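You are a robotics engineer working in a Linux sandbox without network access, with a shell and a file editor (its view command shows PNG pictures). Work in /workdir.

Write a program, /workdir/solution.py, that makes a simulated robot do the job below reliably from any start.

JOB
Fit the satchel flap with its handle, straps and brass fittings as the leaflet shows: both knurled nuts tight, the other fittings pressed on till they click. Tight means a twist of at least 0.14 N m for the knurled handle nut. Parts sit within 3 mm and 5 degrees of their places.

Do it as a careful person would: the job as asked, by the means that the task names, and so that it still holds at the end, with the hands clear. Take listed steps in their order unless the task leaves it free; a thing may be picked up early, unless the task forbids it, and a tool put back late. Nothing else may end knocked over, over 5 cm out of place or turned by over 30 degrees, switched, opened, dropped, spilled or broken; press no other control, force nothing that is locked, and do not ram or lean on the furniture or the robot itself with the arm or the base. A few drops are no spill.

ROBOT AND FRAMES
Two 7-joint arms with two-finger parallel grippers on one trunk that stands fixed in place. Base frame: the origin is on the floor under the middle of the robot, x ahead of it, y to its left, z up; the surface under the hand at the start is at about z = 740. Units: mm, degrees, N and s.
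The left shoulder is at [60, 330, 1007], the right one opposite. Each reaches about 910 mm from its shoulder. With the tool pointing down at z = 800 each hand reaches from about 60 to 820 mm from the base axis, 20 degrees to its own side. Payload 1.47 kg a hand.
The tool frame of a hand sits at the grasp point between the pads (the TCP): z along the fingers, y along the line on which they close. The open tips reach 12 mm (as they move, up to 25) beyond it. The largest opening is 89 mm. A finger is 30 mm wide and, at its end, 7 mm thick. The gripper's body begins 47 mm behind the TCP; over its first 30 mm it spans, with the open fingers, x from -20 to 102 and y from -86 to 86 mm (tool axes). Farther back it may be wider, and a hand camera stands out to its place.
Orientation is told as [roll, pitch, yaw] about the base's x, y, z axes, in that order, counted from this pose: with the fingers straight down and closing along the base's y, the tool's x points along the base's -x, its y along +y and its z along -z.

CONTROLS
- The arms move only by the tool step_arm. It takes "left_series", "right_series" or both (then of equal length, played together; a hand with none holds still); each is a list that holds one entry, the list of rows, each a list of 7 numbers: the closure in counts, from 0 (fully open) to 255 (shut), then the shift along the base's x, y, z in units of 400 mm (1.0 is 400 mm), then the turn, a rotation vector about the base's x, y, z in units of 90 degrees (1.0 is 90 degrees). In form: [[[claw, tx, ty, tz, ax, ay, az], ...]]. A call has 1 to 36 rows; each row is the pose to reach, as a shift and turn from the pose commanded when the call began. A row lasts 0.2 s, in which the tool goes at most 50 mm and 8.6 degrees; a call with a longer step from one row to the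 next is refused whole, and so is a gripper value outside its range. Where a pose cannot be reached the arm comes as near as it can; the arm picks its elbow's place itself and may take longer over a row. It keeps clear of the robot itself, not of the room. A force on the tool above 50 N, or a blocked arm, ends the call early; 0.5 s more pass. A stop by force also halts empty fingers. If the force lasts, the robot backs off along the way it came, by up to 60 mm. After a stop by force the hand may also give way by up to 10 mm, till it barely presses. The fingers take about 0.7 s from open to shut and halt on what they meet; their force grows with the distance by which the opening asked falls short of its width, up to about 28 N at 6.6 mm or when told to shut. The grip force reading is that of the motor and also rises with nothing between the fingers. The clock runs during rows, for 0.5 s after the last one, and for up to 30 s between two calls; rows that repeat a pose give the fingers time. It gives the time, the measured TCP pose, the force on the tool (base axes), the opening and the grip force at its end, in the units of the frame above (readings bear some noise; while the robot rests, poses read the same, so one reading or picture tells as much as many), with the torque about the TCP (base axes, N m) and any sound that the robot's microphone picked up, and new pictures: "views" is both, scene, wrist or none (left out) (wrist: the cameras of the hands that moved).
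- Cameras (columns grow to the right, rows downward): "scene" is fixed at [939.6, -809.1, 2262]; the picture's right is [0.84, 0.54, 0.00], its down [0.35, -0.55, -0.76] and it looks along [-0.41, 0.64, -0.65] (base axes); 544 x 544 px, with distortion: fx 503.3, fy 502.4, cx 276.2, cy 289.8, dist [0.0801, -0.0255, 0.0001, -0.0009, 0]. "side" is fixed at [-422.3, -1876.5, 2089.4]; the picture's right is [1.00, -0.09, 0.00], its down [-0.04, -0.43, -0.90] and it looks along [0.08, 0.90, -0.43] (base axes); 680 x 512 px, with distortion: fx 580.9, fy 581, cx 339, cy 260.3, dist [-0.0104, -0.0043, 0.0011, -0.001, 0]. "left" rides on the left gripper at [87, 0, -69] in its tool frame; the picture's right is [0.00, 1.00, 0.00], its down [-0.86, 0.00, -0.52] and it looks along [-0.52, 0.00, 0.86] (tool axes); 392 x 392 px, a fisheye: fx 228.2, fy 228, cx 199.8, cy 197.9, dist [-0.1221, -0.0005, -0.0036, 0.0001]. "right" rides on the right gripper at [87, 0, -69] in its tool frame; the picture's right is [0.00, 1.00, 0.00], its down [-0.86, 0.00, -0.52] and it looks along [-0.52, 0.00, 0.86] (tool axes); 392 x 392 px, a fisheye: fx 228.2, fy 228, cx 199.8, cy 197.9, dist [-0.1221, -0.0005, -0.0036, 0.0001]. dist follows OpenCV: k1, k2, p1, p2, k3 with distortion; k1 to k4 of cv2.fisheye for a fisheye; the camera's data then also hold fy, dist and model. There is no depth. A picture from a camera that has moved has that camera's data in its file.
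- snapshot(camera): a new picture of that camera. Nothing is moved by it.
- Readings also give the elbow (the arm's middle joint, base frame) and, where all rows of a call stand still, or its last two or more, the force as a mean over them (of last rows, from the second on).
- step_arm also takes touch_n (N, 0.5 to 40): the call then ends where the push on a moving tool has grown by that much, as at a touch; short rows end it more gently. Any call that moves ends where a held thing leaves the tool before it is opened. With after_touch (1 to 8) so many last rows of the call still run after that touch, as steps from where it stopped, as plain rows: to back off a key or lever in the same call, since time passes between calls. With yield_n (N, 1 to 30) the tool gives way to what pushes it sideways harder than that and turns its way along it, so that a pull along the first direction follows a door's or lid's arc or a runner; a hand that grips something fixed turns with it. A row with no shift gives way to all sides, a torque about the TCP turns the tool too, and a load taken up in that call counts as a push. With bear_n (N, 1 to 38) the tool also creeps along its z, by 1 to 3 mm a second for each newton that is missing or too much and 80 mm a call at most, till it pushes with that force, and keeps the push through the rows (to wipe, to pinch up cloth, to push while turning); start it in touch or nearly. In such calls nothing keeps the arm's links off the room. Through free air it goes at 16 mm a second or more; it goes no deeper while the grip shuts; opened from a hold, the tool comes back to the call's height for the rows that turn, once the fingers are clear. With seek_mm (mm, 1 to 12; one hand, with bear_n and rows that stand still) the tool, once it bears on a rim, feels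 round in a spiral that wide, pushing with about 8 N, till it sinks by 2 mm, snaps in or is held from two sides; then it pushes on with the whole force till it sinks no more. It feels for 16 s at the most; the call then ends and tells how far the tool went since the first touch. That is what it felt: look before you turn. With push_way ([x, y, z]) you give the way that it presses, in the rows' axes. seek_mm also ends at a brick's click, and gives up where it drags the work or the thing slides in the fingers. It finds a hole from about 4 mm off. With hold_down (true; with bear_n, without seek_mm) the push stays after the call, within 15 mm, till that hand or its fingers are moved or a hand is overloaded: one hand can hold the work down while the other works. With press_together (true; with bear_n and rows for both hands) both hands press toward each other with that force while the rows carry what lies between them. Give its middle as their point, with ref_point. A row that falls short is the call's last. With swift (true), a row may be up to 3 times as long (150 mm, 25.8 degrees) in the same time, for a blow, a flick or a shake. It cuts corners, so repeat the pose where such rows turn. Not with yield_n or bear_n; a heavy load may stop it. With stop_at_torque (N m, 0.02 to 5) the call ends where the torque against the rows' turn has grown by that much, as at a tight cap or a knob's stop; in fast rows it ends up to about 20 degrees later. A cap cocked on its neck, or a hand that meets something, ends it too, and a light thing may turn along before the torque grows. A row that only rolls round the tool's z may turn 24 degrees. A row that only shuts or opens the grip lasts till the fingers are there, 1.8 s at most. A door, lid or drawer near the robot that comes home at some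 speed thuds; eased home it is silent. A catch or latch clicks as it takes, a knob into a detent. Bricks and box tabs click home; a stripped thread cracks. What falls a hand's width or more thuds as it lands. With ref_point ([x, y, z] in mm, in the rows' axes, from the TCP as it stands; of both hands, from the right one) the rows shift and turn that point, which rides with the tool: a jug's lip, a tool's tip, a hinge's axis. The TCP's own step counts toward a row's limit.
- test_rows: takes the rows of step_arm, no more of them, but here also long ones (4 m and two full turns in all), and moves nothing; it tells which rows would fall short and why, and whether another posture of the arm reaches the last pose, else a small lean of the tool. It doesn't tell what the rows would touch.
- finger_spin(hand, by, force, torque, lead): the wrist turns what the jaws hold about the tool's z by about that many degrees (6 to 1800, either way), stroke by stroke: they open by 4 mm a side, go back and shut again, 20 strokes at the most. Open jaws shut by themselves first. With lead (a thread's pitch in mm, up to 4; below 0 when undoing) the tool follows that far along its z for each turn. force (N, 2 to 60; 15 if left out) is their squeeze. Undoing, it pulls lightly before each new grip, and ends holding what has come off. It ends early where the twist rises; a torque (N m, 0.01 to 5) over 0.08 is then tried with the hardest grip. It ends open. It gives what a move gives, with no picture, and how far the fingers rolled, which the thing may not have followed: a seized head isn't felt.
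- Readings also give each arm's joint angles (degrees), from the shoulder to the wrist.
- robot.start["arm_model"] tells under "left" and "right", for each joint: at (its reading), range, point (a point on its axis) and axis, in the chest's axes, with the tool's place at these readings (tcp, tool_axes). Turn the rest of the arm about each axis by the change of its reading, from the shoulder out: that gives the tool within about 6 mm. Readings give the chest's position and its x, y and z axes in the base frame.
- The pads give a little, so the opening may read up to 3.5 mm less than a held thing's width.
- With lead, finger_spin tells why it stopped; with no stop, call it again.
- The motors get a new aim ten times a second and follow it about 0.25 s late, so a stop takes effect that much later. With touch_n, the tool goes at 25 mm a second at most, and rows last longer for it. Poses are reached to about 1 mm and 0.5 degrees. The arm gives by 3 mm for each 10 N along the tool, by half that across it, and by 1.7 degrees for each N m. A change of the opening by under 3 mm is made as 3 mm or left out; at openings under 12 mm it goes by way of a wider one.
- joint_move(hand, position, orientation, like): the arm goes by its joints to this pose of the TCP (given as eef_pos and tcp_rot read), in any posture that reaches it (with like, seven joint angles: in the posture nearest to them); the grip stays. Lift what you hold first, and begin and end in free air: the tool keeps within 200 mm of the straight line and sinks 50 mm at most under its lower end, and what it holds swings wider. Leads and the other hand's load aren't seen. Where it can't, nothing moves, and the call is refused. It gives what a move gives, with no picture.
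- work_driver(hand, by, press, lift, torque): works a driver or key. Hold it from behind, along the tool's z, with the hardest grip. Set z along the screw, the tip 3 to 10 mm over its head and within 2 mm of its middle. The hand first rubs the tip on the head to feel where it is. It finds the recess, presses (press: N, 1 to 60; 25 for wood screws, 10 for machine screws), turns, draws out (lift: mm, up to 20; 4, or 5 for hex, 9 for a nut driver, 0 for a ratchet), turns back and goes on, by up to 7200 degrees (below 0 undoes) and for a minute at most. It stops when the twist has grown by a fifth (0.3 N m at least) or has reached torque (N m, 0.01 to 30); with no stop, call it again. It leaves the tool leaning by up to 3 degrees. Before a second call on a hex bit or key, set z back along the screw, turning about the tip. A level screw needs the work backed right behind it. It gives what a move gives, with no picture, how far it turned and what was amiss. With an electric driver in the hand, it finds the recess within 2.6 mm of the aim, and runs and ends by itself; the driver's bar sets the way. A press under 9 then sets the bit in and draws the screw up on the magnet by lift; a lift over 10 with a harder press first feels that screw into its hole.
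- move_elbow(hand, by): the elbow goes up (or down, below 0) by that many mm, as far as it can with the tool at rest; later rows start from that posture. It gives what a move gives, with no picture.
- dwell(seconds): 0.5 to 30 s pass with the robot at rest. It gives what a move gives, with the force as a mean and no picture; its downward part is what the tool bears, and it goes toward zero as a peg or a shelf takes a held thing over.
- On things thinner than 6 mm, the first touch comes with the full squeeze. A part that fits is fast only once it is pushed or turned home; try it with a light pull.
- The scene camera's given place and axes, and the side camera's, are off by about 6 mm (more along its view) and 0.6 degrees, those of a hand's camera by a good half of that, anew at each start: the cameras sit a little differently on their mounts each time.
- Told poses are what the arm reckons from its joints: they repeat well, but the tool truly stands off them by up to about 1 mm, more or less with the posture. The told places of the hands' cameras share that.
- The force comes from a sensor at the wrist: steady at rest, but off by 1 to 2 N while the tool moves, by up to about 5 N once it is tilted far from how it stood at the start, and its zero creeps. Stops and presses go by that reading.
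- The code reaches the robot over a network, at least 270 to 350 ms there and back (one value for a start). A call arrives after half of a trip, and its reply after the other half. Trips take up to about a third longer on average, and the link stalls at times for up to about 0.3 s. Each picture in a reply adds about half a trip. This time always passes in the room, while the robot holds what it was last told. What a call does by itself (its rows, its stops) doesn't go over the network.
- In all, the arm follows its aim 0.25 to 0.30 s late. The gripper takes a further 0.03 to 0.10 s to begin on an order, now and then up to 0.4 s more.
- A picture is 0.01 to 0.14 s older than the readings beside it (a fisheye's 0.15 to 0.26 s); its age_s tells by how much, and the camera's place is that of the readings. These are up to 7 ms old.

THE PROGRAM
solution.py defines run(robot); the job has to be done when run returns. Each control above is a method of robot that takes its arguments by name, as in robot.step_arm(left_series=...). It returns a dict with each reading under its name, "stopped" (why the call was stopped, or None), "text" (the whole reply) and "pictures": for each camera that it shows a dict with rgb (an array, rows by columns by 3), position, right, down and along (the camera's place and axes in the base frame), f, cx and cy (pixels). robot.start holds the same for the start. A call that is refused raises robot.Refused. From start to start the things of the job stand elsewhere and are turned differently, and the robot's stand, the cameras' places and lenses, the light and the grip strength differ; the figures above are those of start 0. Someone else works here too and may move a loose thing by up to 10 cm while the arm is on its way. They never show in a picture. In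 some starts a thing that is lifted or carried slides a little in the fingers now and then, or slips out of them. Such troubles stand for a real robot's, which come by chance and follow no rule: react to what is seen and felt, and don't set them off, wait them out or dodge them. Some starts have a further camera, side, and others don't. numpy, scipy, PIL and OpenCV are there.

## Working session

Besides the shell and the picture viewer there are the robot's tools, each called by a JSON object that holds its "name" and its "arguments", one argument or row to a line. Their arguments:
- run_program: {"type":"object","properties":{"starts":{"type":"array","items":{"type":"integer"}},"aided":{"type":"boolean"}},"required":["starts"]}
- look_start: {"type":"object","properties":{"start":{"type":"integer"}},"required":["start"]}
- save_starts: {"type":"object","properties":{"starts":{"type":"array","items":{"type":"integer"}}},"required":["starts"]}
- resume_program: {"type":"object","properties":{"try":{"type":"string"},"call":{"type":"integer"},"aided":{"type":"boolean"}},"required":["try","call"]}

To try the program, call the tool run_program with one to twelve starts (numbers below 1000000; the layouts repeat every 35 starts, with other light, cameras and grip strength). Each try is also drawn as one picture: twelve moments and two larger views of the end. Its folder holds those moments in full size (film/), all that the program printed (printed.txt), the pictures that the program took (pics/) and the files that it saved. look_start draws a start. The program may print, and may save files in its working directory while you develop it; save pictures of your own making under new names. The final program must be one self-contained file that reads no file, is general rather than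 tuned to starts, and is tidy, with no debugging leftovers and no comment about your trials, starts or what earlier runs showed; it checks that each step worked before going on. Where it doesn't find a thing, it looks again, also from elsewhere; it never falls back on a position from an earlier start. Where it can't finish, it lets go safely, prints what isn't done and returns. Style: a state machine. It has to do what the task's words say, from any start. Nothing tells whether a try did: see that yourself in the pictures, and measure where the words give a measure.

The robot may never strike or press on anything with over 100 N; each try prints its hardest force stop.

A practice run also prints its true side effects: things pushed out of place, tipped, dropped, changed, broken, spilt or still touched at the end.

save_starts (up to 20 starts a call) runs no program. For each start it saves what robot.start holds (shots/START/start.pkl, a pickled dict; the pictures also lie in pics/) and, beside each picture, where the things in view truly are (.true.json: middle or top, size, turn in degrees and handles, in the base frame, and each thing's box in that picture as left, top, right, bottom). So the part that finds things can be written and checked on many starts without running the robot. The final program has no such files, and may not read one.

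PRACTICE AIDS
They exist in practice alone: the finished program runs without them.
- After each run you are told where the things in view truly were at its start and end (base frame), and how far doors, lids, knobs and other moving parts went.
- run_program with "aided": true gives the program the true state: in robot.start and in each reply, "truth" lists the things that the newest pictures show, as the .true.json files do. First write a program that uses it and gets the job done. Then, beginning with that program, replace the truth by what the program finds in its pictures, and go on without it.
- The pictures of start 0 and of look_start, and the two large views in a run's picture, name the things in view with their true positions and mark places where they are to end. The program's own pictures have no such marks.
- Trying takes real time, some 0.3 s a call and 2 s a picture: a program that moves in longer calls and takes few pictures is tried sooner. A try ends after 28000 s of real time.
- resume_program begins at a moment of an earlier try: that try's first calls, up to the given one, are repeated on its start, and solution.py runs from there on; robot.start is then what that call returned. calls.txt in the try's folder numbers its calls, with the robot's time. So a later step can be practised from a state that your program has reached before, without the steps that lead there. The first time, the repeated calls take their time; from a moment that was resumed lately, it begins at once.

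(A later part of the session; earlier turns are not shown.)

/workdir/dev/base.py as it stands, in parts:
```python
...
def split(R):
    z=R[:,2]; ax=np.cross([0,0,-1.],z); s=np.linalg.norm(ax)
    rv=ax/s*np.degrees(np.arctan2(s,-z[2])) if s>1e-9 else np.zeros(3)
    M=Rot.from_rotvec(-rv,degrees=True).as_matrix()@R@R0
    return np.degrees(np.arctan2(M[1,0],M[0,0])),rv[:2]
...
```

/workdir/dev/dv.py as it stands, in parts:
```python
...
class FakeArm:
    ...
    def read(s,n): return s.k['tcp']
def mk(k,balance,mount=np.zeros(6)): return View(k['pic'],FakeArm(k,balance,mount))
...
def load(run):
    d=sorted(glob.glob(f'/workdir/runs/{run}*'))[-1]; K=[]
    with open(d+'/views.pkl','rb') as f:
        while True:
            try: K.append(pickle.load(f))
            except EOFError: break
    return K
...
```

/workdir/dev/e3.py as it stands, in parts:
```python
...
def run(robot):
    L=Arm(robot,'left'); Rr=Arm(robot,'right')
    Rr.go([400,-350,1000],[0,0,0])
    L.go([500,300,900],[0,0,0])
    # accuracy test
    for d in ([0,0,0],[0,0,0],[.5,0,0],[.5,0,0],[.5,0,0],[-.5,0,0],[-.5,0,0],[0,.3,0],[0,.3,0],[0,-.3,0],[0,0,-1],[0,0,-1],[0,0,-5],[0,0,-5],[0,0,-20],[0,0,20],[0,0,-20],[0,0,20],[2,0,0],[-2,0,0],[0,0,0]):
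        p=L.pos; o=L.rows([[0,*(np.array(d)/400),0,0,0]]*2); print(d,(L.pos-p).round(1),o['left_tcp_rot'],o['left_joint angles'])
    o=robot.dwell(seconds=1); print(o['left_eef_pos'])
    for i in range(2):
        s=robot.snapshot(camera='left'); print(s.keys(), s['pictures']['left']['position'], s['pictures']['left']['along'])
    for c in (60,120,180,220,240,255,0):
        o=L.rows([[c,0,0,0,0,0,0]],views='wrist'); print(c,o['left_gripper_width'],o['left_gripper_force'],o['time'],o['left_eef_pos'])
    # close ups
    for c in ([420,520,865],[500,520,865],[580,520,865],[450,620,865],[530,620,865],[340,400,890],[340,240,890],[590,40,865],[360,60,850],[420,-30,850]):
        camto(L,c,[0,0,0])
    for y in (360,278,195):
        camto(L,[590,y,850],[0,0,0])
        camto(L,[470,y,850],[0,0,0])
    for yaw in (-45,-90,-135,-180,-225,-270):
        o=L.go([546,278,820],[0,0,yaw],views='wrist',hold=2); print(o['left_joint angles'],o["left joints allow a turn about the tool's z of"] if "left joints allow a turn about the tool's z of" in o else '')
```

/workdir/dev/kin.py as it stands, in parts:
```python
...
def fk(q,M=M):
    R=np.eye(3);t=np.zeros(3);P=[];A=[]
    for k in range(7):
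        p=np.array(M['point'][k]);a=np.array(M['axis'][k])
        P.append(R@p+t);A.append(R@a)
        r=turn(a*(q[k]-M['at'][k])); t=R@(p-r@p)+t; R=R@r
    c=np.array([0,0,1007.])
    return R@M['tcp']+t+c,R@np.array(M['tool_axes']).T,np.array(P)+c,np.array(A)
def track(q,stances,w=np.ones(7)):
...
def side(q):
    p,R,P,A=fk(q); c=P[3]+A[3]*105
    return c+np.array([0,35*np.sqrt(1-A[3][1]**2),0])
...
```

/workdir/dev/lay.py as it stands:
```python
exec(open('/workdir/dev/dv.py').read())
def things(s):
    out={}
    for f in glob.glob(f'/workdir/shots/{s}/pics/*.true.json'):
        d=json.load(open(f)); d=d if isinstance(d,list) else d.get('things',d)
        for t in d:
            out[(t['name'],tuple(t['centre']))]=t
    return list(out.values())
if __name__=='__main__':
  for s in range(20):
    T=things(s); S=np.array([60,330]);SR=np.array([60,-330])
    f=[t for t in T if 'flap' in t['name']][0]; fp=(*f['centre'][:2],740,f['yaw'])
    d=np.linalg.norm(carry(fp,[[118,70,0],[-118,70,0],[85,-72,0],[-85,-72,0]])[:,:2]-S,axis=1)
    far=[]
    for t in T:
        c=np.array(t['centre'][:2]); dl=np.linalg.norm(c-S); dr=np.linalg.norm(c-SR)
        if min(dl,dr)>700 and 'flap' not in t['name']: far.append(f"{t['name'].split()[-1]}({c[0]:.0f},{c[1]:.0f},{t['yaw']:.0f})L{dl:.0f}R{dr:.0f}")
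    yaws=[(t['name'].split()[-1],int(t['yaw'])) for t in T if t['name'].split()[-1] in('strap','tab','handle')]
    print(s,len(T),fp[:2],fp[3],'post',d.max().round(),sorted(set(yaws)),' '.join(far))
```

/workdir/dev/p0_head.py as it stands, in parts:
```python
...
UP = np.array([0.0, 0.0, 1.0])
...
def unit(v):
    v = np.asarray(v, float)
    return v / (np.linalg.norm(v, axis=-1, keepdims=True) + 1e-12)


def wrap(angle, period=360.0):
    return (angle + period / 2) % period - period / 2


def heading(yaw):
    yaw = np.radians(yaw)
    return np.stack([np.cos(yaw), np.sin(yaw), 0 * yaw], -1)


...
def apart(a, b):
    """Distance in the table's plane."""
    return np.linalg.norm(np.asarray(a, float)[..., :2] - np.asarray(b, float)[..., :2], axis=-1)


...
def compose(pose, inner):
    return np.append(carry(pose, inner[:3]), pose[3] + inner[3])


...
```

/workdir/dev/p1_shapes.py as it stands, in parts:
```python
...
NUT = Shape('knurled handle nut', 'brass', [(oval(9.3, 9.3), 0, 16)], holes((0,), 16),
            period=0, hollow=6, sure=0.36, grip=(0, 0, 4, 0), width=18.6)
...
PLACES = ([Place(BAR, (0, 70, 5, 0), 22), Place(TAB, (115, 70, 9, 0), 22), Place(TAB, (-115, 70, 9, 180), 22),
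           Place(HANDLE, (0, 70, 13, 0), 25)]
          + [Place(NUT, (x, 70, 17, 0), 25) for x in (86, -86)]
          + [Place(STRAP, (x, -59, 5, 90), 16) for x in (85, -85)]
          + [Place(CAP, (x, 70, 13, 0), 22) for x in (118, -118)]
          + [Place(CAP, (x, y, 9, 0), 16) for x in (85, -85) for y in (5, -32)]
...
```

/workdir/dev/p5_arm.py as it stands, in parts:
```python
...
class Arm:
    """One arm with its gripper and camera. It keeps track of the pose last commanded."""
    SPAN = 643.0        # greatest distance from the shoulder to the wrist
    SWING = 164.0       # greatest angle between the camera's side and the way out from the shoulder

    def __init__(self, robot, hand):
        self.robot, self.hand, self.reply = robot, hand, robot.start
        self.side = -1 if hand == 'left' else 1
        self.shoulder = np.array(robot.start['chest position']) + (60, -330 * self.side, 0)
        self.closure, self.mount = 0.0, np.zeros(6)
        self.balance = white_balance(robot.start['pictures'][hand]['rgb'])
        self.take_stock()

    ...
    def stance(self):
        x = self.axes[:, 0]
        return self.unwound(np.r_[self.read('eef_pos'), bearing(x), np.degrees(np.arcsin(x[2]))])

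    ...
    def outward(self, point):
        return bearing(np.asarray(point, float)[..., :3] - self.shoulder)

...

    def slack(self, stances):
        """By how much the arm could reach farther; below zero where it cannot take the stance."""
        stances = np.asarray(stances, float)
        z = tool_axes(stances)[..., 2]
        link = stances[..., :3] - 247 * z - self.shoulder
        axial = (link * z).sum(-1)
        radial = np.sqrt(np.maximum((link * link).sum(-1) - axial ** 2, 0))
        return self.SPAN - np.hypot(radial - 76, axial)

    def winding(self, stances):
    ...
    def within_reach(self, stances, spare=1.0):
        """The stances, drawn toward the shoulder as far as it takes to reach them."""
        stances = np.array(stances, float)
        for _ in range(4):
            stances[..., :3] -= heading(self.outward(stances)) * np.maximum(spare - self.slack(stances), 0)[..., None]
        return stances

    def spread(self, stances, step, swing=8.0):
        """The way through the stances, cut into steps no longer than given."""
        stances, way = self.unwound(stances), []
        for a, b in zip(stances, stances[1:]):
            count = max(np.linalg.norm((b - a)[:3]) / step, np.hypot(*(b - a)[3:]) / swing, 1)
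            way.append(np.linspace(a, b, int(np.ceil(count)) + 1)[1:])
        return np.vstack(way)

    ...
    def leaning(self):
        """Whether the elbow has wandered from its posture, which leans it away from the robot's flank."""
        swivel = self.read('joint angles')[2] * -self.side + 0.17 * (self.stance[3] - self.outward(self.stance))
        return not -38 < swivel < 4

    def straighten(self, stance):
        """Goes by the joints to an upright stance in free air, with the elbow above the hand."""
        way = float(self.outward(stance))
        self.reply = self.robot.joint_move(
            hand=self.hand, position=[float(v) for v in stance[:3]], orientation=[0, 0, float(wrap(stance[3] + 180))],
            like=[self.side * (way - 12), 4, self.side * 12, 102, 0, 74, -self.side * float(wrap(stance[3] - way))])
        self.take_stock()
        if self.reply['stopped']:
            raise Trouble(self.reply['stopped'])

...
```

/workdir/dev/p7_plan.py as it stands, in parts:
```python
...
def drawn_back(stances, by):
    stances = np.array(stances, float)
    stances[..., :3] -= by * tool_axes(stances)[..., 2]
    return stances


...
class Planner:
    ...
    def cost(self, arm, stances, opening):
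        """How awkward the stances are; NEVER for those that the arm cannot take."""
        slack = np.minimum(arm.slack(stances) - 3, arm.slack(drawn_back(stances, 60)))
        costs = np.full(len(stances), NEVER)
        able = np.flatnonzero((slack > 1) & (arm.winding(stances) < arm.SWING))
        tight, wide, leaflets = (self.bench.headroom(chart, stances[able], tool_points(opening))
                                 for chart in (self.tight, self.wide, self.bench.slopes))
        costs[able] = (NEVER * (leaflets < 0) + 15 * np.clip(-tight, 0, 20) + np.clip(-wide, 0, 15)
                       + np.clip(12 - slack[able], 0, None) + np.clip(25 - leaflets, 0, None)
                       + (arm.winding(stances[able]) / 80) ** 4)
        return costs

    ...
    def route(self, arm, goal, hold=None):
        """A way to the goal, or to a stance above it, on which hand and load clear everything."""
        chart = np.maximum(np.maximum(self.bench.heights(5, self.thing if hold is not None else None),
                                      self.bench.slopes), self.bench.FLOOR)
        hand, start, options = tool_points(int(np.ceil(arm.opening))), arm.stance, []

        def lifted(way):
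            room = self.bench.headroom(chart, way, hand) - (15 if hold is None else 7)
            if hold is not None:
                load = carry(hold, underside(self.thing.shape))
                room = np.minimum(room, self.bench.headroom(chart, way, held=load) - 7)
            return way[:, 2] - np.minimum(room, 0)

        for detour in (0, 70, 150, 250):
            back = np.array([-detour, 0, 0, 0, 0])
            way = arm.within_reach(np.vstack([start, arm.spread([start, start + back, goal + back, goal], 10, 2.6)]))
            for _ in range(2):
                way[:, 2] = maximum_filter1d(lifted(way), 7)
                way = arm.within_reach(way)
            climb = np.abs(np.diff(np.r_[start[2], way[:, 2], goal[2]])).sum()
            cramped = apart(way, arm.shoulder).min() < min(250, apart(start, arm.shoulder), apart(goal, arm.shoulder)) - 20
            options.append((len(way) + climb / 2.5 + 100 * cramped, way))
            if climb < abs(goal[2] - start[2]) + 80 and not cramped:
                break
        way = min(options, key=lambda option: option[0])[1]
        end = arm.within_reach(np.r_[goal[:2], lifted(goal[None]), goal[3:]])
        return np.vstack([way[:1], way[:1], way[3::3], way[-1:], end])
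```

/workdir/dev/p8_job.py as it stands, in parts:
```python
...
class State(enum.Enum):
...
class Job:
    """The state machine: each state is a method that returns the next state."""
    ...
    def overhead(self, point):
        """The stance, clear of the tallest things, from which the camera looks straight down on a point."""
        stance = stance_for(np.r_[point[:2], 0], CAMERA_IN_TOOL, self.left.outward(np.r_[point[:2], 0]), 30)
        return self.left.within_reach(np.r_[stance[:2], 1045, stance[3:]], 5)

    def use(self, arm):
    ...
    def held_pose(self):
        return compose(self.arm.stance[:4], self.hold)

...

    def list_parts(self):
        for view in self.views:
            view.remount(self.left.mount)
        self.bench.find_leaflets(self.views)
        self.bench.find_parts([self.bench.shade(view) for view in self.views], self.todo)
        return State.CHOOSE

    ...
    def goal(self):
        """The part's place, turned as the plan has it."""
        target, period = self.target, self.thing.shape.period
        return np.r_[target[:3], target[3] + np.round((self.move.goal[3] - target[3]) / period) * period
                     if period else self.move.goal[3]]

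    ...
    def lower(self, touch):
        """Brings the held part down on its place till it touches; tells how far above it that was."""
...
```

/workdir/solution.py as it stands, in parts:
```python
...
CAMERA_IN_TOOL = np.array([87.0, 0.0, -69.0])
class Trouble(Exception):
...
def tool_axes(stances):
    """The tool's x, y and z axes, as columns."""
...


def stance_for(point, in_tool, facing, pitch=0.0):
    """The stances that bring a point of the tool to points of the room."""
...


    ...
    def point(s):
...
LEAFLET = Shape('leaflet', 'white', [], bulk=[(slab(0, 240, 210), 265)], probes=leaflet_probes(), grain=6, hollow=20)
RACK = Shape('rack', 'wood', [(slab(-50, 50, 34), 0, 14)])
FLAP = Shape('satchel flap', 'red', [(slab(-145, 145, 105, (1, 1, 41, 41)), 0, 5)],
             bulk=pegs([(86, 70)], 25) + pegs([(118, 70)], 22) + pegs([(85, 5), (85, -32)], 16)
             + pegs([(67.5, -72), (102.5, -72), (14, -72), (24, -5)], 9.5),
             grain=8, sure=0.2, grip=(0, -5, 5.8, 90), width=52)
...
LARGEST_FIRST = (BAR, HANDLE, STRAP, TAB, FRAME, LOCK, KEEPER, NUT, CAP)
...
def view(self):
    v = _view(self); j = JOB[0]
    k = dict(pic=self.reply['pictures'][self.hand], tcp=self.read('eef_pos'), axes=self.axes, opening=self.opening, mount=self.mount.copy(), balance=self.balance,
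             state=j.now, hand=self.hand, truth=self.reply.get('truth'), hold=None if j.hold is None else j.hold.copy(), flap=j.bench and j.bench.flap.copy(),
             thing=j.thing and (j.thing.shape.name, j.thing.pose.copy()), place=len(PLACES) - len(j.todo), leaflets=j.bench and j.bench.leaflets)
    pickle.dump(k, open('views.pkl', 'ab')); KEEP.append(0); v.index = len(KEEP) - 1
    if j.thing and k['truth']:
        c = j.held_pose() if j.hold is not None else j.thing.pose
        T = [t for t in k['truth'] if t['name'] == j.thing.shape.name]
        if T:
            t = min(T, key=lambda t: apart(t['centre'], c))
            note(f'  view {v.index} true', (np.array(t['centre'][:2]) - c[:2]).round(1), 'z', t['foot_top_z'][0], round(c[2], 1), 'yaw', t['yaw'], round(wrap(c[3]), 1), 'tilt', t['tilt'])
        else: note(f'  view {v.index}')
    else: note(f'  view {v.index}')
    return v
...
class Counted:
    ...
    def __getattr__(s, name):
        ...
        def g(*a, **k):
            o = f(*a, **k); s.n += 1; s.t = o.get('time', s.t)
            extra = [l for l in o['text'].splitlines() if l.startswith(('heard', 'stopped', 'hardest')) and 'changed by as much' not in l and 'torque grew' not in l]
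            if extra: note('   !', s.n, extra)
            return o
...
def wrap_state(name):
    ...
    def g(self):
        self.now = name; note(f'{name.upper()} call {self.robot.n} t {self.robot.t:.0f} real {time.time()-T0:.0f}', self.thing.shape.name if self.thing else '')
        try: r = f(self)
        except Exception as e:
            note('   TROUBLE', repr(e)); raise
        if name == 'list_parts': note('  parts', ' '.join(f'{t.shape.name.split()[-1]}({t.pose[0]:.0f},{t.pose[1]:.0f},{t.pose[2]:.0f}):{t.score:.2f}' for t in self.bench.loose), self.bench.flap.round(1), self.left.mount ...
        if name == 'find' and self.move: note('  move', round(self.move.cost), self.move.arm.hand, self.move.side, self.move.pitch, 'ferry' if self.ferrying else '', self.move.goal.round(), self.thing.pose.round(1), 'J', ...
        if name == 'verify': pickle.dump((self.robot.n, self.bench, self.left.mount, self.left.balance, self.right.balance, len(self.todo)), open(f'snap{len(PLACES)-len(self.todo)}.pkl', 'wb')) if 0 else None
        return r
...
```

```bash
cd /workdir; cat > /tmp/u.py <<'EOF'
exec(open('/workdir/dev/kin.py').read().split("if __name__")[0])
class R:
    def __init__(s,n): s.start=pickle.load(open(f'/workdir/shots/{n}/start.pkl','rb'))
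L=Arm(R(5),'left')
def lean(q):
    p,Rm,P,A=fk(q); S=L.shoulder; W=p-247*Rm[:,2]; a=unit(W-S); e=P[3]-S; e=e-a*(e@a); n=unit(np.cross(UP,a)); return np.degrees(np.arcsin(unit(e)@n))
for init in ([27,4,-12,102,0,74,0],[60,12,-45,102,8,74,0],[85,18,-70,102,15,74,0],[90,25,-80,102,20,74,0]):
    q0=track(init,[Job.HUB]*4)[-1]; print('hub',q0.round(),round(lean(q0)),side(q0).round())
    for g in ((228,272,830,0),(228,272,960,0),(324,307,830,0),(380,433,1045,30),(348,83,1045,30),(424,493,830,0),(424,493,960,0),(614,583,830,0),(620,200,780,0),(770,300,780,0),(450,-150,780,0),(850,300,800,45)):
        g=np.r_[g[:3],L.outward(np.array(g[:3],float)),g[3]]
        Q=track(q0,L.spread([Job.HUB,g],20)); q=Q[-1]; sd=np.array([side(x) for x in Q])
        back=track(q,L.spread([g,Job.HUB],20))[-1]
        print('   ',g.round(),q.round(),round(lean(q)),side(q).round(),'maxy',sd[:,1].max().round(),'elb',fk(q)[2][3].round(),'err',np.linalg.norm(fk(q)[0]-g[:3]).round(1))
EOF
python3 /tmp/u.py
```

```text
hub [ 27.   4. -12. 102.   1.  74.  -0.] -1 [ 154.  419. 1298.]
    [228. 272. 830. -19.   0.] [ 24. -60.  -8. 183.  -8.  57.   5.] 6 [-111.  538. 1186.] maxy 538.0 elb [-147.  428. 1198.] err 0.0
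    [228. 272. 960. -19.   0.] [ 26. -67.  -5. 164.  -5.  83.   6.] 7 [-119.  553. 1162.] maxy 553.0 elb [-162.  443. 1171.] err 0.0
    [324. 307. 830.  -5.   0.] [ 18. -28. -15. 168. -11.  40.   8.] 7 [ -18.  481. 1276.] maxy 481.0 elb [ -26.  372. 1289.] err 0.0
    [ 380.  433. 1045.   18.   30.] [  3. -56. -16. 156. -23.  50.  18.] 17 [-165.  465. 1190.] maxy 487.0 elb [-153.  354. 1214.] err 0.0
    [ 348.   83. 1045.  -41.   30.] [ 40. -42.   1. 151.   1.  41.  -0.] 0 [   6.  534. 1259.] maxy 534.0 elb [ -62.  432. 1259.] err 0.0
    [424. 493. 830.  24.   0.] [  8.  -0. -32. 142.  -0.  38.   0.] 0 [  64.  462. 1300.] maxy 462.0 elb [ 107.  352. 1300.] err 0.0
    [424. 493. 960.  24.   0.] [  8. -15. -30. 132.  -8.  62.   7.] 8 [  -6.  471. 1288.] maxy 471.0 elb [  32.  360. 1302.] err 0.0
    [614. 583. 830.  25.   0.] [ -4.  38. -26.  91.  19.  56. -11.] -17 [ 232.  478. 1237.] maxy 478.0 elb [ 275.  369. 1209.] err 0.0
    [620. 200. 780. -13.   0.] [ 22.  34. -11. 103.   9.  44.  -6.] -7 [ 280.  370. 1231.] maxy 416.0 elb [ 256.  260. 1220.] err 0.0
    [770. 300. 780.  -2.   0.] [  8.  66. -13.  47.  13.  69.  -4.] -14 [ 352.  412. 1102.] maxy 415.0 elb [ 347.  302. 1081.] err 0.0
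    [ 450. -150.  780.  -51.    0.] [48. 41.  4. 90. -3. 49.  2.] 3 [ 295.  249. 1187.] maxy 416.0 elb [ 214.  155. 1192.] err 0.0
    [850. 300. 800.  -2.  45.] [  6.  57.  -2.  80.  20.  -2. -17.] -7 [ 342.  412. 1123.] maxy 417.0 elb [ 334.  305. 1121.] err 0.0
hub [ 60.   5. -47. 102.   4.  74.  -3.] -4 [ 148.  406. 1302.]
    [228. 272. 830. -19.   0.] [ 39. -64. -31. 182. -31.  63.  21.] 24 [ -76.  608. 1128.] maxy 608.0 elb [-114.  503. 1176.] err 0.0
    [228. 272. 960. -19.   0.] [ 48. -71. -20. 163. -19.  87.  23.] 28 [ -38.  634. 1116.] maxy 634.0 elb [-103.  535. 1149.] err 0.0
    [324. 307. 830.  -5.   0.] [ 41. -34. -42. 166. -32.  45.  23.] 21 [ -10.  554. 1231.] maxy 554.0 elb [ -18.  444. 1271.] err 0.0
    [ 380.  433. 1045.   18.   30.] [ 25. -63. -30. 154. -43.  61.  34.] 38 [-132.  564. 1132.] maxy 577.0 elb [-148.  455. 1179.] err 0.0
    [ 348.   83. 1045.  -41.   30.] [ 65. -45. -21. 150. -25.  45.  19.] 18 [  81.  588. 1222.] maxy 588.0 elb [   3.  495. 1248.] err 0.0
    [424. 493. 830.  24.   0.] [ 45.  -0. -69. 142.  -1.  38.   0.] 0 [  64.  463. 1299.] maxy 492.0 elb [ 107.  353. 1300.] err 0.0
    [424. 493. 960.  24.   0.] [ 38. -24. -56. 131. -22.  65.  18.] 22 [ -14.  532. 1250.] maxy 532.0 elb [  12.  422. 1286.] err 0.0
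    [614. 583. 830.  25.   0.] [ 10.  45. -46.  89.  36.  61. -21.] -34 [ 257.  428. 1241.] maxy 428.0 elb [ 297.  325. 1187.] err 0.0
    [620. 200. 780. -13.   0.] [ 44.  40. -35. 101.  30.  48. -19.] -24 [ 266.  309. 1243.] maxy 398.0 elb [ 241.  200. 1204.] err 0.0
    [770. 300. 780.  -2.   0.] [ 16.  70. -35.  45.  34.  72. -11.] -37 [ 351.  385. 1125.] maxy 394.0 elb [ 346.  278. 1069.] err 0.0
    [ 450. -150.  780.  -51.    0.] [ 69.  44. -22.  89.  20.  51. -12.] -17 [ 245.  207. 1213.] maxy 403.0 elb [ 166.  116. 1185.] err 0.0
    [850. 300. 800.  -2.  45.] [ 15.  59. -13.  74.  57.   4. -45.] -24 [ 347.  378. 1131.] maxy 401.0 elb [ 332.  267. 1112.] err 0.0
hub [ 83.  11. -74. 102.  11.  75.  -8.] -12 [ 136.  376. 1311.]
    [228. 272. 830. -19.   0.] [ 47. -69. -42. 181. -42.  69.  29.] 37 [ -50.  642. 1082.] maxy 643.0 elb [ -90.  545. 1147.] err 0.0
    [228. 272. 960. -19.   0.] [ 60. -76. -27. 162. -26.  92.  33.] 42 [  19.  664. 1078.] maxy 664.0 elb [ -56.  578. 1124.] err 0.0
    [324. 307. 830.  -5.   0.] [ 53. -42. -55. 165. -44.  52.  33.] 32 [  -1.  602. 1187.] maxy 602.0 elb [ -10.  495. 1244.] err 0.0
    [ 380.  433. 1045.   18.   30.] [ 36. -70. -35. 152. -52.  69.  41.] 50 [ -99.  611. 1093.] maxy 621.0 elb [-132.  507. 1149.] err 0.0
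    [ 348.   83. 1045.  -41.   30.] [ 81. -51. -32. 149. -40.  51.  30.] 31 [ 138.  611. 1183.] maxy 611.0 elb [  56.  531. 1227.] err 0.0
    [424. 493. 830.  24.   0.] [ 66. -19. -91. 141. -29.  42.  21.] 20 [  27.  547. 1250.] maxy 549.0 elb [  69.  439. 1284.] err 0.0
    [424. 493. 960.  24.   0.] [ 51. -35. -64. 130. -34.  71.  28.] 36 [ -12.  585. 1204.] maxy 585.0 elb [   1.  477. 1259.] err 0.0
    [614. 583. 830.  25.   0.] [ 15.  50. -54.  89.  43.  65. -25.] -41 [ 269.  406. 1238.] maxy 406.0 elb [ 306.  308. 1173.] err 0.0
    [620. 200. 780. -13.   0.] [ 53.  46. -48. 100.  42.  53. -26.] -35 [ 257.  272. 1241.] maxy 364.0 elb [ 233.  166. 1185.] err 0.0
    [770. 300. 780.  -2.   0.] [ 19.  72. -45.  45.  44.  75. -14.] -47 [ 350.  371. 1131.] maxy 371.0 elb [ 346.  269. 1061.] err 0.0
    [ 450. -150.  780.  -51.    0.] [ 80.  49. -38.  88.  35.  55. -20.] -31 [ 209.  178. 1218.] maxy 373.0 elb [ 135.   92. 1169.] err 0.0
    [850. 300. 800.  -2.  45.] [ 24.  63. -27.  72.  76.  11. -53.] -38 [ 346.  347. 1141.] maxy 367.0 elb [ 327.  238. 1099.] err 0.0
hub [ 88.  17. -82. 102.  17.  76. -13.] -19 [ 126.  351. 1315.]
    [228. 272. 830. -19.   0.] [ 170.   70. -136.  180.   44.   70.  -30.] -38 [-181.  349. 1211.] maxy 378.0 elb [-191.  247. 1143.] err 0.0
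    [228. 272. 960. -19.   0.] [ 158.   76. -153.  162.   26.   92.  -33.] -42 [-208.  313. 1170.] maxy 379.0 elb [-183.  204. 1123.] err 0.0
    [324. 307. 830.  -5.   0.] [ 140.   39. -129.  166.   41.   49.  -30.] -28 [ -30.  305. 1306.] maxy 376.0 elb [ -38.  197. 1255.] err 0.0
    [ 380.  433. 1045.   18.   30.] [ 130.   59. -156.  155.   34.   55.  -27.] -28 [-128.  244. 1236.] maxy 378.0 elb [ -69.  143. 1199.] err 0.0
    [ 348.   83. 1045.  -41.   30.] [ 169.   57. -141.  148.   50.   59.  -38.] -42 [-134.  361. 1256.] maxy 380.0 elb [-153.  255. 1201.] err 0.0
    [424. 493. 830.  24.   0.] [  84.    0. -108.  142.    1.   38.   -0.] 0 [  65.  460. 1301.] maxy 460.0 elb [ 108.  349. 1300.] err 0.0
    [424. 493. 960.  24.   0.] [ 101.   21. -130.  131.   18.   64.  -15.] -18 [  34.  356. 1321.] maxy 374.0 elb [  86.  250. 1292.] err 0.0
    [614. 583. 830.  25.   0.] [ 16.  51. -56.  89.  45.  66. -26.] -43 [ 272.  400. 1237.] maxy 400.0 elb [ 308.  304. 1169.] err 0.0
    [620. 200. 780. -13.   0.] [ 55.  48. -51. 100.  45.  55. -27.] -38 [ 254.  262. 1240.] maxy 343.0 elb [ 231.  158. 1179.] err 0.0
    [770. 300. 780.  -2.   0.] [ 20.  73. -47.  44.  46.  76. -14.] -49 [ 349.  367. 1132.] maxy 367.0 elb [ 346.  268. 1059.] err 0.0
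    [ 450. -150.  780.  -51.    0.] [ 83.  51. -43.  88.  39.  57. -22.] -35 [ 197.  168. 1217.] maxy 348.0 elb [ 126.   84. 1161.] err 0.0
    [850. 300. 800.  -2.  45.] [ 26.  64. -31.  72.  81.  13. -54.] -42 [ 344.  338. 1144.] maxy 345.0 elb [ 326.  229. 1095.] err 0.0
```

```bash
cd /workdir; cat > /tmp/u.py <<'EOF'
exec(open('/workdir/dev/kin.py').read().split("if __name__")[0])
from lay import things
class R:
    def __init__(s,n): s.start=pickle.load(open(f'/workdir/shots/{n}/start.pkl','rb'))
L=Arm(R(5),'left')
def gapof(q,f):
    p,Rm,P,A=fk(q); c=P[3]+A[3]*105
    d=np.array([c[0]-(f[0]-550),f[1]+270-c[1]]); return (np.linalg.norm(np.maximum(d,0)) if d.max()>0 else d.max())-35
def over(p):
    r=apart(p,L.shoulder); way=L.outward(np.r_[p[:2],0]); pitch=np.interp(r,(262,557),(0,30)); Rr=max(400+247*np.sin(np.radians(pitch)),r-41)
    return L.within_reach(np.r_[(L.shoulder+Rr*heading(way))[:2],1045,way,pitch],5)
fam=(-12,0,12,24)
Q0=[track([15-j,4,j,102,0,74,0],[Job.HUB]*4)[-1] for j in fam]
for s in range(20):
    T=things(s); ft=[t for t in T if 'flap' in t['name']][0]; f=np.array(ft['centre']); fp=np.r_[f[:2],740,ft['yaw']]
    G=[]
    for t in T:
        c=np.array(t['centre'],float); n=t['name'].split()[-1]
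        if n=='flap' or apart(c,L.shoulder)>690 or c[1]<50: continue
        o=L.outward(c); fa=o if n in('cap','nut') else o+wrap(t['yaw']-o,180)
        G.append((n,np.r_[c[:2],830,fa,0]))
    for pl in PLACES[0:8]+PLACES[-2:]:
        c=compose(fp,np.array(pl.pose,float)); o=L.outward(c)
        for fa in ((o-85,o+85) if pl.shape is NUT else (o+wrap(c[3]-o,180),)): G.append(('pl',L.within_reach(np.r_[c[:2],830,fa,0],5)))
    for off in ((-130,170),(-170,-220),(30,300)): G.append(('sv',over(f[:2]+off)))
    out=[]
    for q0 in Q0:
        w=[]
        for n,g in G:
            q=track(q0,L.spread([Job.HUB,g],60,20))[-1]; w.append((round(gapof(q,f)),n,int(q[1])))
        out.append(min(w))
    print(s,f[:2],*out,flush=True)
EOF
time python3 /tmp/u.py
```

```text
0 [705. 327.] (104, 'sv', -13) (98, 'sv', 22) (82, 'sv', 22) (66, 'sv', 22)
1 [648. 294.] (69, 'sv', -14) (78, 'sv', 9) (70, 'sv', 8) (61, 'sv', 8)
2 [572. 201.] (-23, 'sv', -15) (-9, 'sv', -14) (3, 'sv', -10) (14, 'sv', -10)
3 [662. 236.] (11, 'sv', -14) (23, 'sv', 7) (16, 'sv', 7) (9, 'sv', 7)
4 [620. 268.] (42, 'cap', -16) (56, 'sv', 2) (54, 'sv', 2) (51, 'sv', 2)
5 [546. 278.] (37, 'cap', -28) (61, 'cap', -27) (82, 'sv', -9) (93, 'sv', -9)
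6 [589. 268.] (42, 'sv', -15) (58, 'sv', -14) (61, 'sv', -3) (65, 'sv', -3)
7 [590. 276.] (50, 'sv', -16) (66, 'sv', -14) (68, 'sv', -2) (71, 'sv', -2)
8 [653. 233.] (8, 'sv', -14) (21, 'sv', 5) (15, 'sv', 5) (9, 'sv', 5)
9 [414. 229.] (4, 'handle', -61) (-9, 'handle', -60) (-21, 'handle', -60) (-7, 'handle', -60)
10 [579. 222.] (-5, 'sv', -15) (11, 'sv', -14) (21, 'sv', -8) (30, 'sv', -8)
11 [713. 347.] (125, 'sv', -12) (113, 'sv', 26) (95, 'sv', 25) (79, 'sv', 25)
12 [545. 197.] (-14, 'sv', -13) (-4, 'sv', -12) (7, 'sv', -11) (19, 'sv', -12)
13 [641. 277.] (52, 'sv', -15) (63, 'sv', 6) (57, 'sv', 6) (50, 'sv', 6)
14 [663. 241.] (16, 'sv', -14) (28, 'sv', 8) (20, 'sv', 8) (12, 'sv', 8)
15 [643. 236.] (10, 'sv', -14) (24, 'sv', 4) (20, 'sv', 4) (16, 'sv', 4)
16 [671. 287.] (63, 'sv', -14) (69, 'sv', 13) (58, 'sv', 12) (47, 'sv', 12)
17 [649. 210.] (-15, 'sv', -14) (-1, 'sv', 3) (-5, 'sv', 3) (-8, 'sv', 3)
18 [662. 231.] (6, 'sv', -14) (19, 'sv', 7) (11, 'sv', 7) (5, 'sv', 7)
19 [598. 273.] (47, 'sv', -15) (60, 'handle', -8) (63, 'sv', -1) (65, 'sv', -1)
real	0m8.552s
user	0m8.672s
sys	0m0.060s
```

```bash
cd /workdir; sed -i "s/^    for off in ((-130,170).*$//; s/^fam=.*/fam=(-24,-12,0,12)/; s/out.append(min(w))/out.append(sorted(w)[:2])/" /tmp/u.py; python3 /tmp/u.py | tr -d "'()," 
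```

```text
0 [705. 327.] [128 handle 2 141 bar 48] [122 bar 47 126 handle 1] [103 bar 45 124 handle 1] [84 bar 45 122 handle 1]
1 [648. 294.] [98 handle 0 155 cap 2] [97 handle 0 147 bar 36] [97 handle 0 129 bar 35] [96 handle 0 112 bar 34]
2 [572. 201.] [10 cap -7 88 handle -4] [15 cap -6 89 handle -3] [19 cap -6 89 handle -3] [24 cap -6 90 handle -3]
3 [662. 236.] [35 handle 0 119 bar 34] [34 handle 0 102 bar 32] [34 handle 0 87 bar 30] [33 handle 0 75 bar 30]
4 [620. 268.] [24 cap -18 63 handle -4] [42 cap -16 68 handle -3] [58 cap -15 72 handle -3] [74 cap -15 75 handle -3]
5 [546. 278.] [13 cap -29 38 handle -18] [37 cap -28 54 handle -16] [61 cap -27 70 handle -15] [85 cap -27 85 handle -15]
6 [589. 268.] [44 handle -10 130 bar 19] [55 handle -9 113 bar 17] [64 handle -9 98 bar 16] [74 handle -9 85 bar 15]
7 [590. 276.] [88 cap -8 110 handle -1] [94 cap -8 111 handle -1] [101 cap -8 112 handle -1] [107 cap -8 110 strap 25]
8 [653. 233.] [53 handle 1 101 strap 32] [52 handle 1 86 strap 30] [51 handle 1 72 strap 29] [50 handle 1 59 strap 30]
9 [414. 229.] [18 handle -62 111 pl -24] [4 handle -61 113 pl -22] [-9 handle -60 118 pl -22] [-21 handle -60 125 pl -22]
10 [579. 222.] [66 cap -10 67 handle -2] [68 cap -9 69 handle -2] [70 handle -2 71 cap -9] [72 handle -2 75 cap -10]
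11 [713. 347.] [129 nut -4 159 cap 3] [134 nut -4 154 cap 8] [139 nut -3 145 cap 7] [130 handle 16 133 pl 34]
12 [545. 197.] [37 strap 0 37 strap 3] [34 strap 2 37 strap 0] [32 strap 2 37 strap 0] [30 strap 2 37 strap 0]
13 [641. 277.] [64 handle -5 147 cap 6] [70 handle -4 136 pl 18] [75 handle -4 122 pl 17] [80 handle -4 110 pl 17]
14 [663. 241.] [36 cap -7 38 handle -2] [40 handle -1 45 cap -7] [42 handle -1 52 cap -7] [44 handle -1 60 cap -7]
15 [643. 236.] [63 handle 3 85 bar 17] [59 handle 3 69 bar 15] [55 strap 22 56 bar 14] [39 strap 21 42 strap 17]
16 [671. 287.] [101 handle 5 144 keeper 5] [96 handle 4 127 strap 44] [91 handle 4 105 strap 42] [85 strap 40 86 handle 4]
17 [649. 210.] [62 handle 1 72 cap 10] [61 handle 1 61 strap 25] [44 strap 23 52 strap 21] [32 strap 22 41 strap 20]
18 [662. 231.] [115 bar 30 133 pl 26] [99 bar 28 113 strap 35] [84 bar 27 96 strap 33] [73 bar 27 82 strap 32]
19 [598. 273.] [37 handle -10 49 cap -15] [50 handle -9 62 cap -14] [60 handle -8 75 cap -14] [69 handle -7 89 cap -14]
```

```bash
cd /workdir; cat > dev/z_dev.py <<'EOF'


import pickle, time, os, glob, zlib, io, traceback
np.set_printoptions(suppress=True, linewidth=200)
LOG = open('log.txt', 'w'); KEEP = []; JOB = [None]; T0 = time.time(); CHARTS = {}
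SHAPES = {s.name: s for s in LARGEST_FIRST + (FLAP, RACK, LEAFLET)}
def note(*a): print(*a, file=LOG, flush=True)
_view = Arm.view
def view(self):
    v = _view(self); j = JOB[0]
    k = dict(pic=self.reply['pictures'][self.hand], tcp=self.read('eef_pos'), axes=self.axes, opening=self.opening, mount=self.mount.copy(), balance=self.balance,
             state=j.now, hand=self.hand, truth=self.reply.get('truth'), hold=None if j.hold is None else j.hold.copy(), flap=j.bench and j.bench.flap.copy(),
             thing=j.thing and (j.thing.shape.name, j.thing.pose.copy()), place=len(PLACES) - len(j.todo), leaflets=j.bench and j.bench.leaflets, call=j.robot.n)
    pickle.dump(k, open('views.pkl', 'ab')); KEEP.append(0); v.index = len(KEEP) - 1
    T = [t for t in k['truth'] or [] if j.thing and t['name'] == j.thing.shape.name]
    if T:
        c = j.held_pose() if j.hold is not None else j.thing.pose
        t = min(T, key=lambda t: apart(t['centre'], c))
        note(f'  view {v.index} true', (np.array(t['centre'][:2]) - c[:2]).round(1), 'z', t['foot_top_z'][0], round(c[2], 1), 'yaw', t['yaw'], round(wrap(c[3]), 1), 'tilt', t['tilt'])
    else: note(f'  view {v.index}')
    return v
Arm.view = view
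class Counted:
    def __init__(s, robot): s.r = robot; s.n = 0; s.t = 0
    def __getattr__(s, name):
        f = getattr(s.r, name)
        if name in ('start', 'Refused'): return f
        def g(*a, **k):
            o = f(*a, **k); s.n += 1; s.t = o.get('time', s.t)
            extra = [l for l in o['text'].splitlines() if l.startswith(('heard', 'stopped', 'hardest', 'seek', 'felt')) and 'changed by as much' not in l and 'torque grew' not in l]
            if extra: note('   !', s.n, extra)
            if 'left_joint angles' in o: print(s.n, JOB[0].now, *o['left_joint angles'], *o['right_joint angles'], file=open('joints.txt', 'a'))
            return o
        return g
class Pk(pickle.Pickler):
    def persistent_id(s, o):
        if isinstance(o, Shape): return ('shape', o.name)
        if isinstance(o, Arm): return ('arm', o.hand)
        if isinstance(o, State): return ('state', o.name)
        if isinstance(o, (Place, Move)): return (type(o).__name__, tuple(o))
        if isinstance(o, (Thing, Bench)): return (type(o).__name__, id(o), dict(o.__dict__))
        if isinstance(o, np.ndarray) and o.size > 50000:
            if id(o) not in CHARTS:
                CHARTS[id(o)] = (o, f'{os.getcwd()}/chart{len(CHARTS)}.npz'); np.savez_compressed(CHARTS[id(o)][1], a=o)
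            return ('chart', os.path.basename(CHARTS[id(o)][1]))
def snapshot(j, name):
    d = {k: v for k, v in j.__dict__.items() if k not in ('robot', 'views')}
    arms = [{k: v for k, v in a.__dict__.items() if k not in ('robot', 'reply')} for a in (j.left, j.right)]
    b = io.BytesIO(); Pk(b).dump((name, d, arms)); pickle.dump((j.robot.n, b.getvalue()), open('snaps.pkl', 'ab'))
def restore(j, run, call):
    seen = {}
    class Un(pickle.Unpickler):
        def persistent_load(s, p):
            if p[0] == 'shape': return SHAPES[p[1]]
            if p[0] == 'arm': return getattr(j, p[1])
            if p[0] == 'state': return State[p[1]]
            if p[0] == 'chart': return np.load(f'/workdir/runs/{run}/{p[1]}')['a']
            if p[0] in ('Place', 'Move'): return globals()[p[0]](*p[1])
            o = seen.setdefault(p[1], object.__new__(globals()[p[0]])); o.__dict__.update(p[2]); return o
    f = open(f'/workdir/runs/{run}/snaps.pkl', 'rb'); got = None
    while True:
        try: n, b = pickle.load(f)
        except EOFError: break
        if n == call: got = b
    name, d, arms = Un(io.BytesIO(got)).load(); j.__dict__.update(d)
    for a, v in zip((j.left, j.right), arms): a.__dict__.update(v)
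    j.robot.n = call
    return name
def wrap_state(name):
    f = getattr(Job, name)
    def g(self):
        self.now = name; note(f'{name.upper()} call {self.robot.n} t {self.robot.t:.0f} real {time.time()-T0:.0f}', self.thing.shape.name if self.thing else '')
        snapshot(self, name)
        try: r = f(self)
        except Exception as e:
            note('   TROUBLE', repr(e) if isinstance(e, Trouble) else traceback.format_exc()); raise
        if name == 'list_parts': note('  parts', ' '.join(f'{t.shape.name.split()[-1]}({t.pose[0]:.0f},{t.pose[1]:.0f},{t.pose[2]:.0f}):{t.score:.2f}' for t in self.bench.loose), self.bench.flap.round(1), self.left.mount.round(2))
        if name == 'find' and self.move and self.thing: note('  move', round(self.move.cost), self.move.arm.hand, self.move.side, self.move.pitch, 'ferry' if self.ferrying else '', self.move.goal.round(), self.thing.pose.round(1), 'J', self.arm.read('joint angles')[:3].round())
        return r
    setattr(Job, name, g)
for s_ in State:
    if s_ is not State.END: wrap_state(s_.name.lower())
def run(robot):
    global white_balance
    resumed = robot.start['time'] > 0.5
    if resumed:
        white_balance = lambda rgb: None
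        robot.start['pictures'] = {'left': {'rgb': 0}, 'right': {'rgb': 0}}
    j = JOB[0] = Job(Counted(robot)); j.now = ''
    if resumed:
        robot.start['pictures'] = {}
        first = restore(j, *RESUME)
        if 'experiment' in globals(): return experiment(j)
        j.prepare = lambda: State[first.upper()]
    j.run(); note('END', j.robot.n, j.robot.t, round(time.time() - T0), 'todo', len(j.todo))
EOF
cat > dev/mk.sh <<'EOF'
#!/bin/bash
# mk.sh [run call [experiment file]]
cd /workdir; cat dev/p[0-9]_*.py dev/z_dev.py > solution.py
[ -n "$1" ] && echo "RESUME = ('$1', $2)" >> solution.py
[ -n "$3" ] && cat $3 >> solution.py
python3 -m py_compile solution.py && rm -rf __pycache__
EOF
python3 - <<'EOF'
import re
p='/workdir/dev/p5_arm.py'; s=open(p).read()
s=s.replace('''    SWING = 164.0 ''','''    FOLD = 413.0        # least distance from the wrist to where the elbow begins to stick out backward
    SWING = 164.0 ''')
s=s.replace('''    def slack(self, stances):
        """By how much the arm could reach farther; below zero where it cannot take the stance."""
        stances = np.asarray(stances, float)
        z = tool_axes(stances)[..., 2]
        link = stances[..., :3] - 247 * z - self.shoulder
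        axial = (link * z).sum(-1)
        radial = np.sqrt(np.maximum((link * link).sum(-1) - axial ** 2, 0))
        return self.SPAN - np.hypot(radial - 76, axial)
''','''    def wrist(self, stances):
        """The wrist's places, counted from the shoulder."""
        return np.asarray(stances)[..., :3] - 247 * tool_axes(stances)[..., 2] - self.shoulder

    def slack(self, stances):
        """By how much the arm could reach farther; below zero where it cannot take the stance."""
        link = self.wrist(stances)
        axial = (link * tool_axes(stances)[..., 2]).sum(-1)
        radial = np.sqrt(np.maximum((link * link).sum(-1) - axial ** 2, 0))
        return self.SPAN - np.hypot(radial - 76, axial)

    def ease(self, stances):
        """By how much the hand could come nearer before the elbow swings out behind the robot."""
        link = self.wrist(stances)
        return np.hypot(apart(link, (0, 0)) + 51, link[..., 2] - 293) - self.FOLD
''')
s=s.replace('''        """The stances, drawn toward the shoulder as far as it takes to reach them."""
        stances = np.array(stances, float)
        for _ in range(4):
            stances[..., :3] -= heading(self.outward(stances)) * np.maximum(spare - self.slack(stances), 0)[..., None]
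''','''        """The stances, moved toward the shoulder or away from it as far as it takes to reach them."""
        stances = np.array(stances, float)
        for _ in range(4):
            shift = np.minimum(self.slack(stances) - spare, 0) - np.minimum(self.ease(stances), 0)
            stances[..., :3] += heading(self.outward(stances)) * shift[..., None]
''')
s=s.replace("return not -38 < swivel < 4","return not -26 < swivel < 14").replace("self.side * (way - 12), 4, self.side * 12,","self.side * (way - 6), 4, self.side * 6,")
open(p,'w').write(s)
p='/workdir/dev/p7_plan.py'; s=open(p).read()
s=s.replace("slack = np.minimum(arm.slack(stances) - 3, arm.slack(drawn_back(stances, 60)))","above = drawn_back(stances, 60)\n        slack = np.min([arm.slack(stances) - 3, arm.slack(above), arm.ease(above)], 0)")
s=s.replace('''            cramped = apart(way, arm.shoulder).min() < min(250, apart(start, arm.shoulder), apart(goal, arm.shoulder)) - 20
            options.append((len(way) + climb / 2.5 + 100 * cramped, way))
            if climb < abs(goal[2] - start[2]) + 80 and not cramped:''','''            options.append((len(way) + climb / 2.5, way))
            if climb < abs(goal[2] - start[2]) + 80:''')
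open(p,'w').write(s)
p='/workdir/dev/p8_job.py'; s=open(p).read()
s=s.replace('''        stance = stance_for(np.r_[point[:2], 0], CAMERA_IN_TOOL, self.left.outward(np.r_[point[:2], 0]), 30)
        return self.left.within_reach(np.r_[stance[:2], 1045, stance[3:]], 5)
''','''        arm, eye, swings = self.arm, np.r_[point[:2], 1148], np.arange(-140, 141, 10)
        wanted = stance_for(eye, CAMERA_IN_TOOL, arm.outward(eye) + swings, 30)
        stances = arm.within_reach(wanted, 5)
        flanking = np.maximum(-arm.side * arm.wrist(stances)[:, 1] + 40, 0) * (apart(eye, arm.shoulder) < 700)
        costs = apart(wanted, stances) + 0.2 * np.abs(swings) + 2 * np.maximum(100 - arm.ease(stances), 0) + flanking
        return stances[costs.argmin()]
''')
open(p,'w').write(s)
EOF
cat > /tmp/u.py <<'EOF'
exec(open('/workdir/dev/kin.py').read().split("if __name__")[0])
from lay import things
class R:
    def __init__(s,n): s.start=pickle.load(open(f'/workdir/shots/{n}/start.pkl','rb'))
J=Job(R(5)); L=J.left
def gapof(q,f):
    p,Rm,P,A=fk(q); c=P[3]+A[3]*105
    d=np.array([c[0]-(f[0]-550),f[1]+270-c[1]]); return (np.linalg.norm(np.maximum(d,0)) if d.max()>0 else d.max())-35
q0=track([21,4,-6,102,0,74,0],[Job.HUB]*4)[-1]
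for s in (0,2,3,5,9,10,11,12,17,18):
    f=np.array([t for t in things(s) if 'flap' in t['name']][0]['centre']); q=q0; cur=Job.HUB; o=[]
    for p in [np.array((600.,250))]+[f[:2]+off for off in ((30, 300),(-130, 170), (-170, -220), (-170, -460), (50, -460), (50, -230), (50, 30))]:
        g=J.overhead(p); Q=track(q,L.spread([cur,g],40)); q=Q[-1]; cur=g
        eye=g[:3]+tool_axes(g)@CAMERA_IN_TOOL
        o.append(f"[{wrap(g[3]-L.outward(g)):.0f} d{apart(eye,p):.0f} gap{min(gapof(x,f) for x in Q):.0f} J{q[1]:.0f},{q[2]:.0f},{q[4]:.0f},{q[6]:.0f}]")
    print(s,*o)
EOF
python3 /tmp/u.py
```

```text
0 [64 d0 gap141 J2,-0,-32,87] [0 d0 gap93 J23,-15,9,-5] [74 d0 gap105 J7,-26,-28,94] [-64 d0 gap36 J-21,-79,8,-71] [0 d0 gap70 J14,-60,21,-14] [0 d4 gap284 J55,-45,42,-13] [0 d0 gap283 J33,-57,39,-22] [32 d0 gap282 J42,-77,34,15]
2 [64 d0 gap80 J2,-0,-32,87] [74 d0 gap103 J12,-13,-29,93] [116 d0 gap81 J-2,-7,-23,132] [-85 d0 gap-22 J-39,-82,-10,-76] [0 d0 gap195 J-17,-126,-23,15] [0 d0 gap267 J-47,-141,-34,13] [0 d0 gap176 J-12,-132,-15,10] [53 d0 gap115 J-2,-143,-33,78]
3 [64 d0 gap51 J2,-0,-32,87] [73 d0 gap77 J33,-14,-22,85] [85 d0 gap49 J0,-10,-30,107] [-64 d0 gap-34 J-2,-78,30,-87] [0 d0 gap67 J29,-65,39,-23] [0 d24 gap257 J57,-52,49,-14] [0 d0 gap234 J36,-65,46,-25] [0 d0 gap170 J26,-82,41,-27]
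5 [64 d0 gap147 J2,-0,-32,87] [64 d0 gap130 J7,-18,-29,85] [116 d0 gap117 J-3,-12,-23,133] [-105 d0 gap-44 J-57,-73,-24,-80] [-32 d0 gap271 J-28,-85,-18,-22] [0 d0 gap285 J-31,-132,-33,18] [-32 d0 gap169 J-13,-90,6,-39] [64 d0 gap120 J0,-40,-32,88]
9 [64 d0 gap238 J2,-0,-32,87] [95 d0 gap194 J-3,-15,-29,116] [128 d13 gap125 J-22,-5,-18,147] [-125 d0 gap80 J-69,-67,-32,-86] [-43 d0 gap476 J-48,-80,-38,-20] [0 d0 gap438 J-30,-108,-43,26] [-64 d0 gap393 J-56,-74,-33,-41] [106 d0 gap225 J-2,-30,-26,125]
10 [64 d0 gap85 J2,-0,-32,87] [74 d0 gap107 J14,-14,-28,92] [115 d0 gap88 J0,-9,-23,131] [-85 d0 gap-37 J-42,-79,-12,-74] [0 d0 gap185 J-14,-122,-20,13] [0 d0 gap257 J-44,-139,-35,15] [0 d0 gap168 J-11,-130,-14,9] [43 d0 gap96 J2,-139,-27,64]
11 [64 d0 gap161 J2,-0,-32,87] [0 d0 gap105 J26,-14,9,-5] [74 d0 gap119 J10,-29,-26,92] [64 d0 gap155 J-2,-8,-32,88] [0 d0 gap194 J6,-6,1,-1] [0 d0 gap249 J49,-9,8,-3] [0 d0 gap226 J22,-16,9,-5] [0 d0 gap168 J17,-25,11,-7]
12 [64 d0 gap104 J2,-0,-32,87] [74 d0 gap112 J6,-13,-30,95] [125 d0 gap99 J-2,-7,-20,140] [-85 d0 gap0 J-43,-78,-14,-72] [0 d0 gap222 J-15,-123,-21,14] [0 d0 gap281 J-43,-139,-34,15] [0 d0 gap179 J-7,-129,-9,6] [64 d0 gap133 J-2,-133,-34,89]
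17 [64 d0 gap30 J2,-0,-32,87] [73 d0 gap63 J28,-13,-24,87] [85 d0 gap25 J-3,-7,-30,108] [-64 d0 gap-53 J4,-79,36,-90] [0 d0 gap74 J36,-70,48,-27] [0 d31 gap255 J59,-58,55,-15] [0 d0 gap231 J40,-71,52,-28] [0 d0 gap172 J31,-89,48,-31]
18 [64 d0 gap46 J2,-0,-32,87] [73 d0 gap73 J33,-14,-23,85] [85 d0 gap44 J-0,-9,-30,107] [-64 d0 gap-36 J1,-75,33,-88] [0 d0 gap72 J30,-65,41,-24] [0 d27 gap256 J57,-53,50,-14] [0 d0 gap233 J37,-66,47,-26] [0 d0 gap170 J27,-83,42,-27]
```

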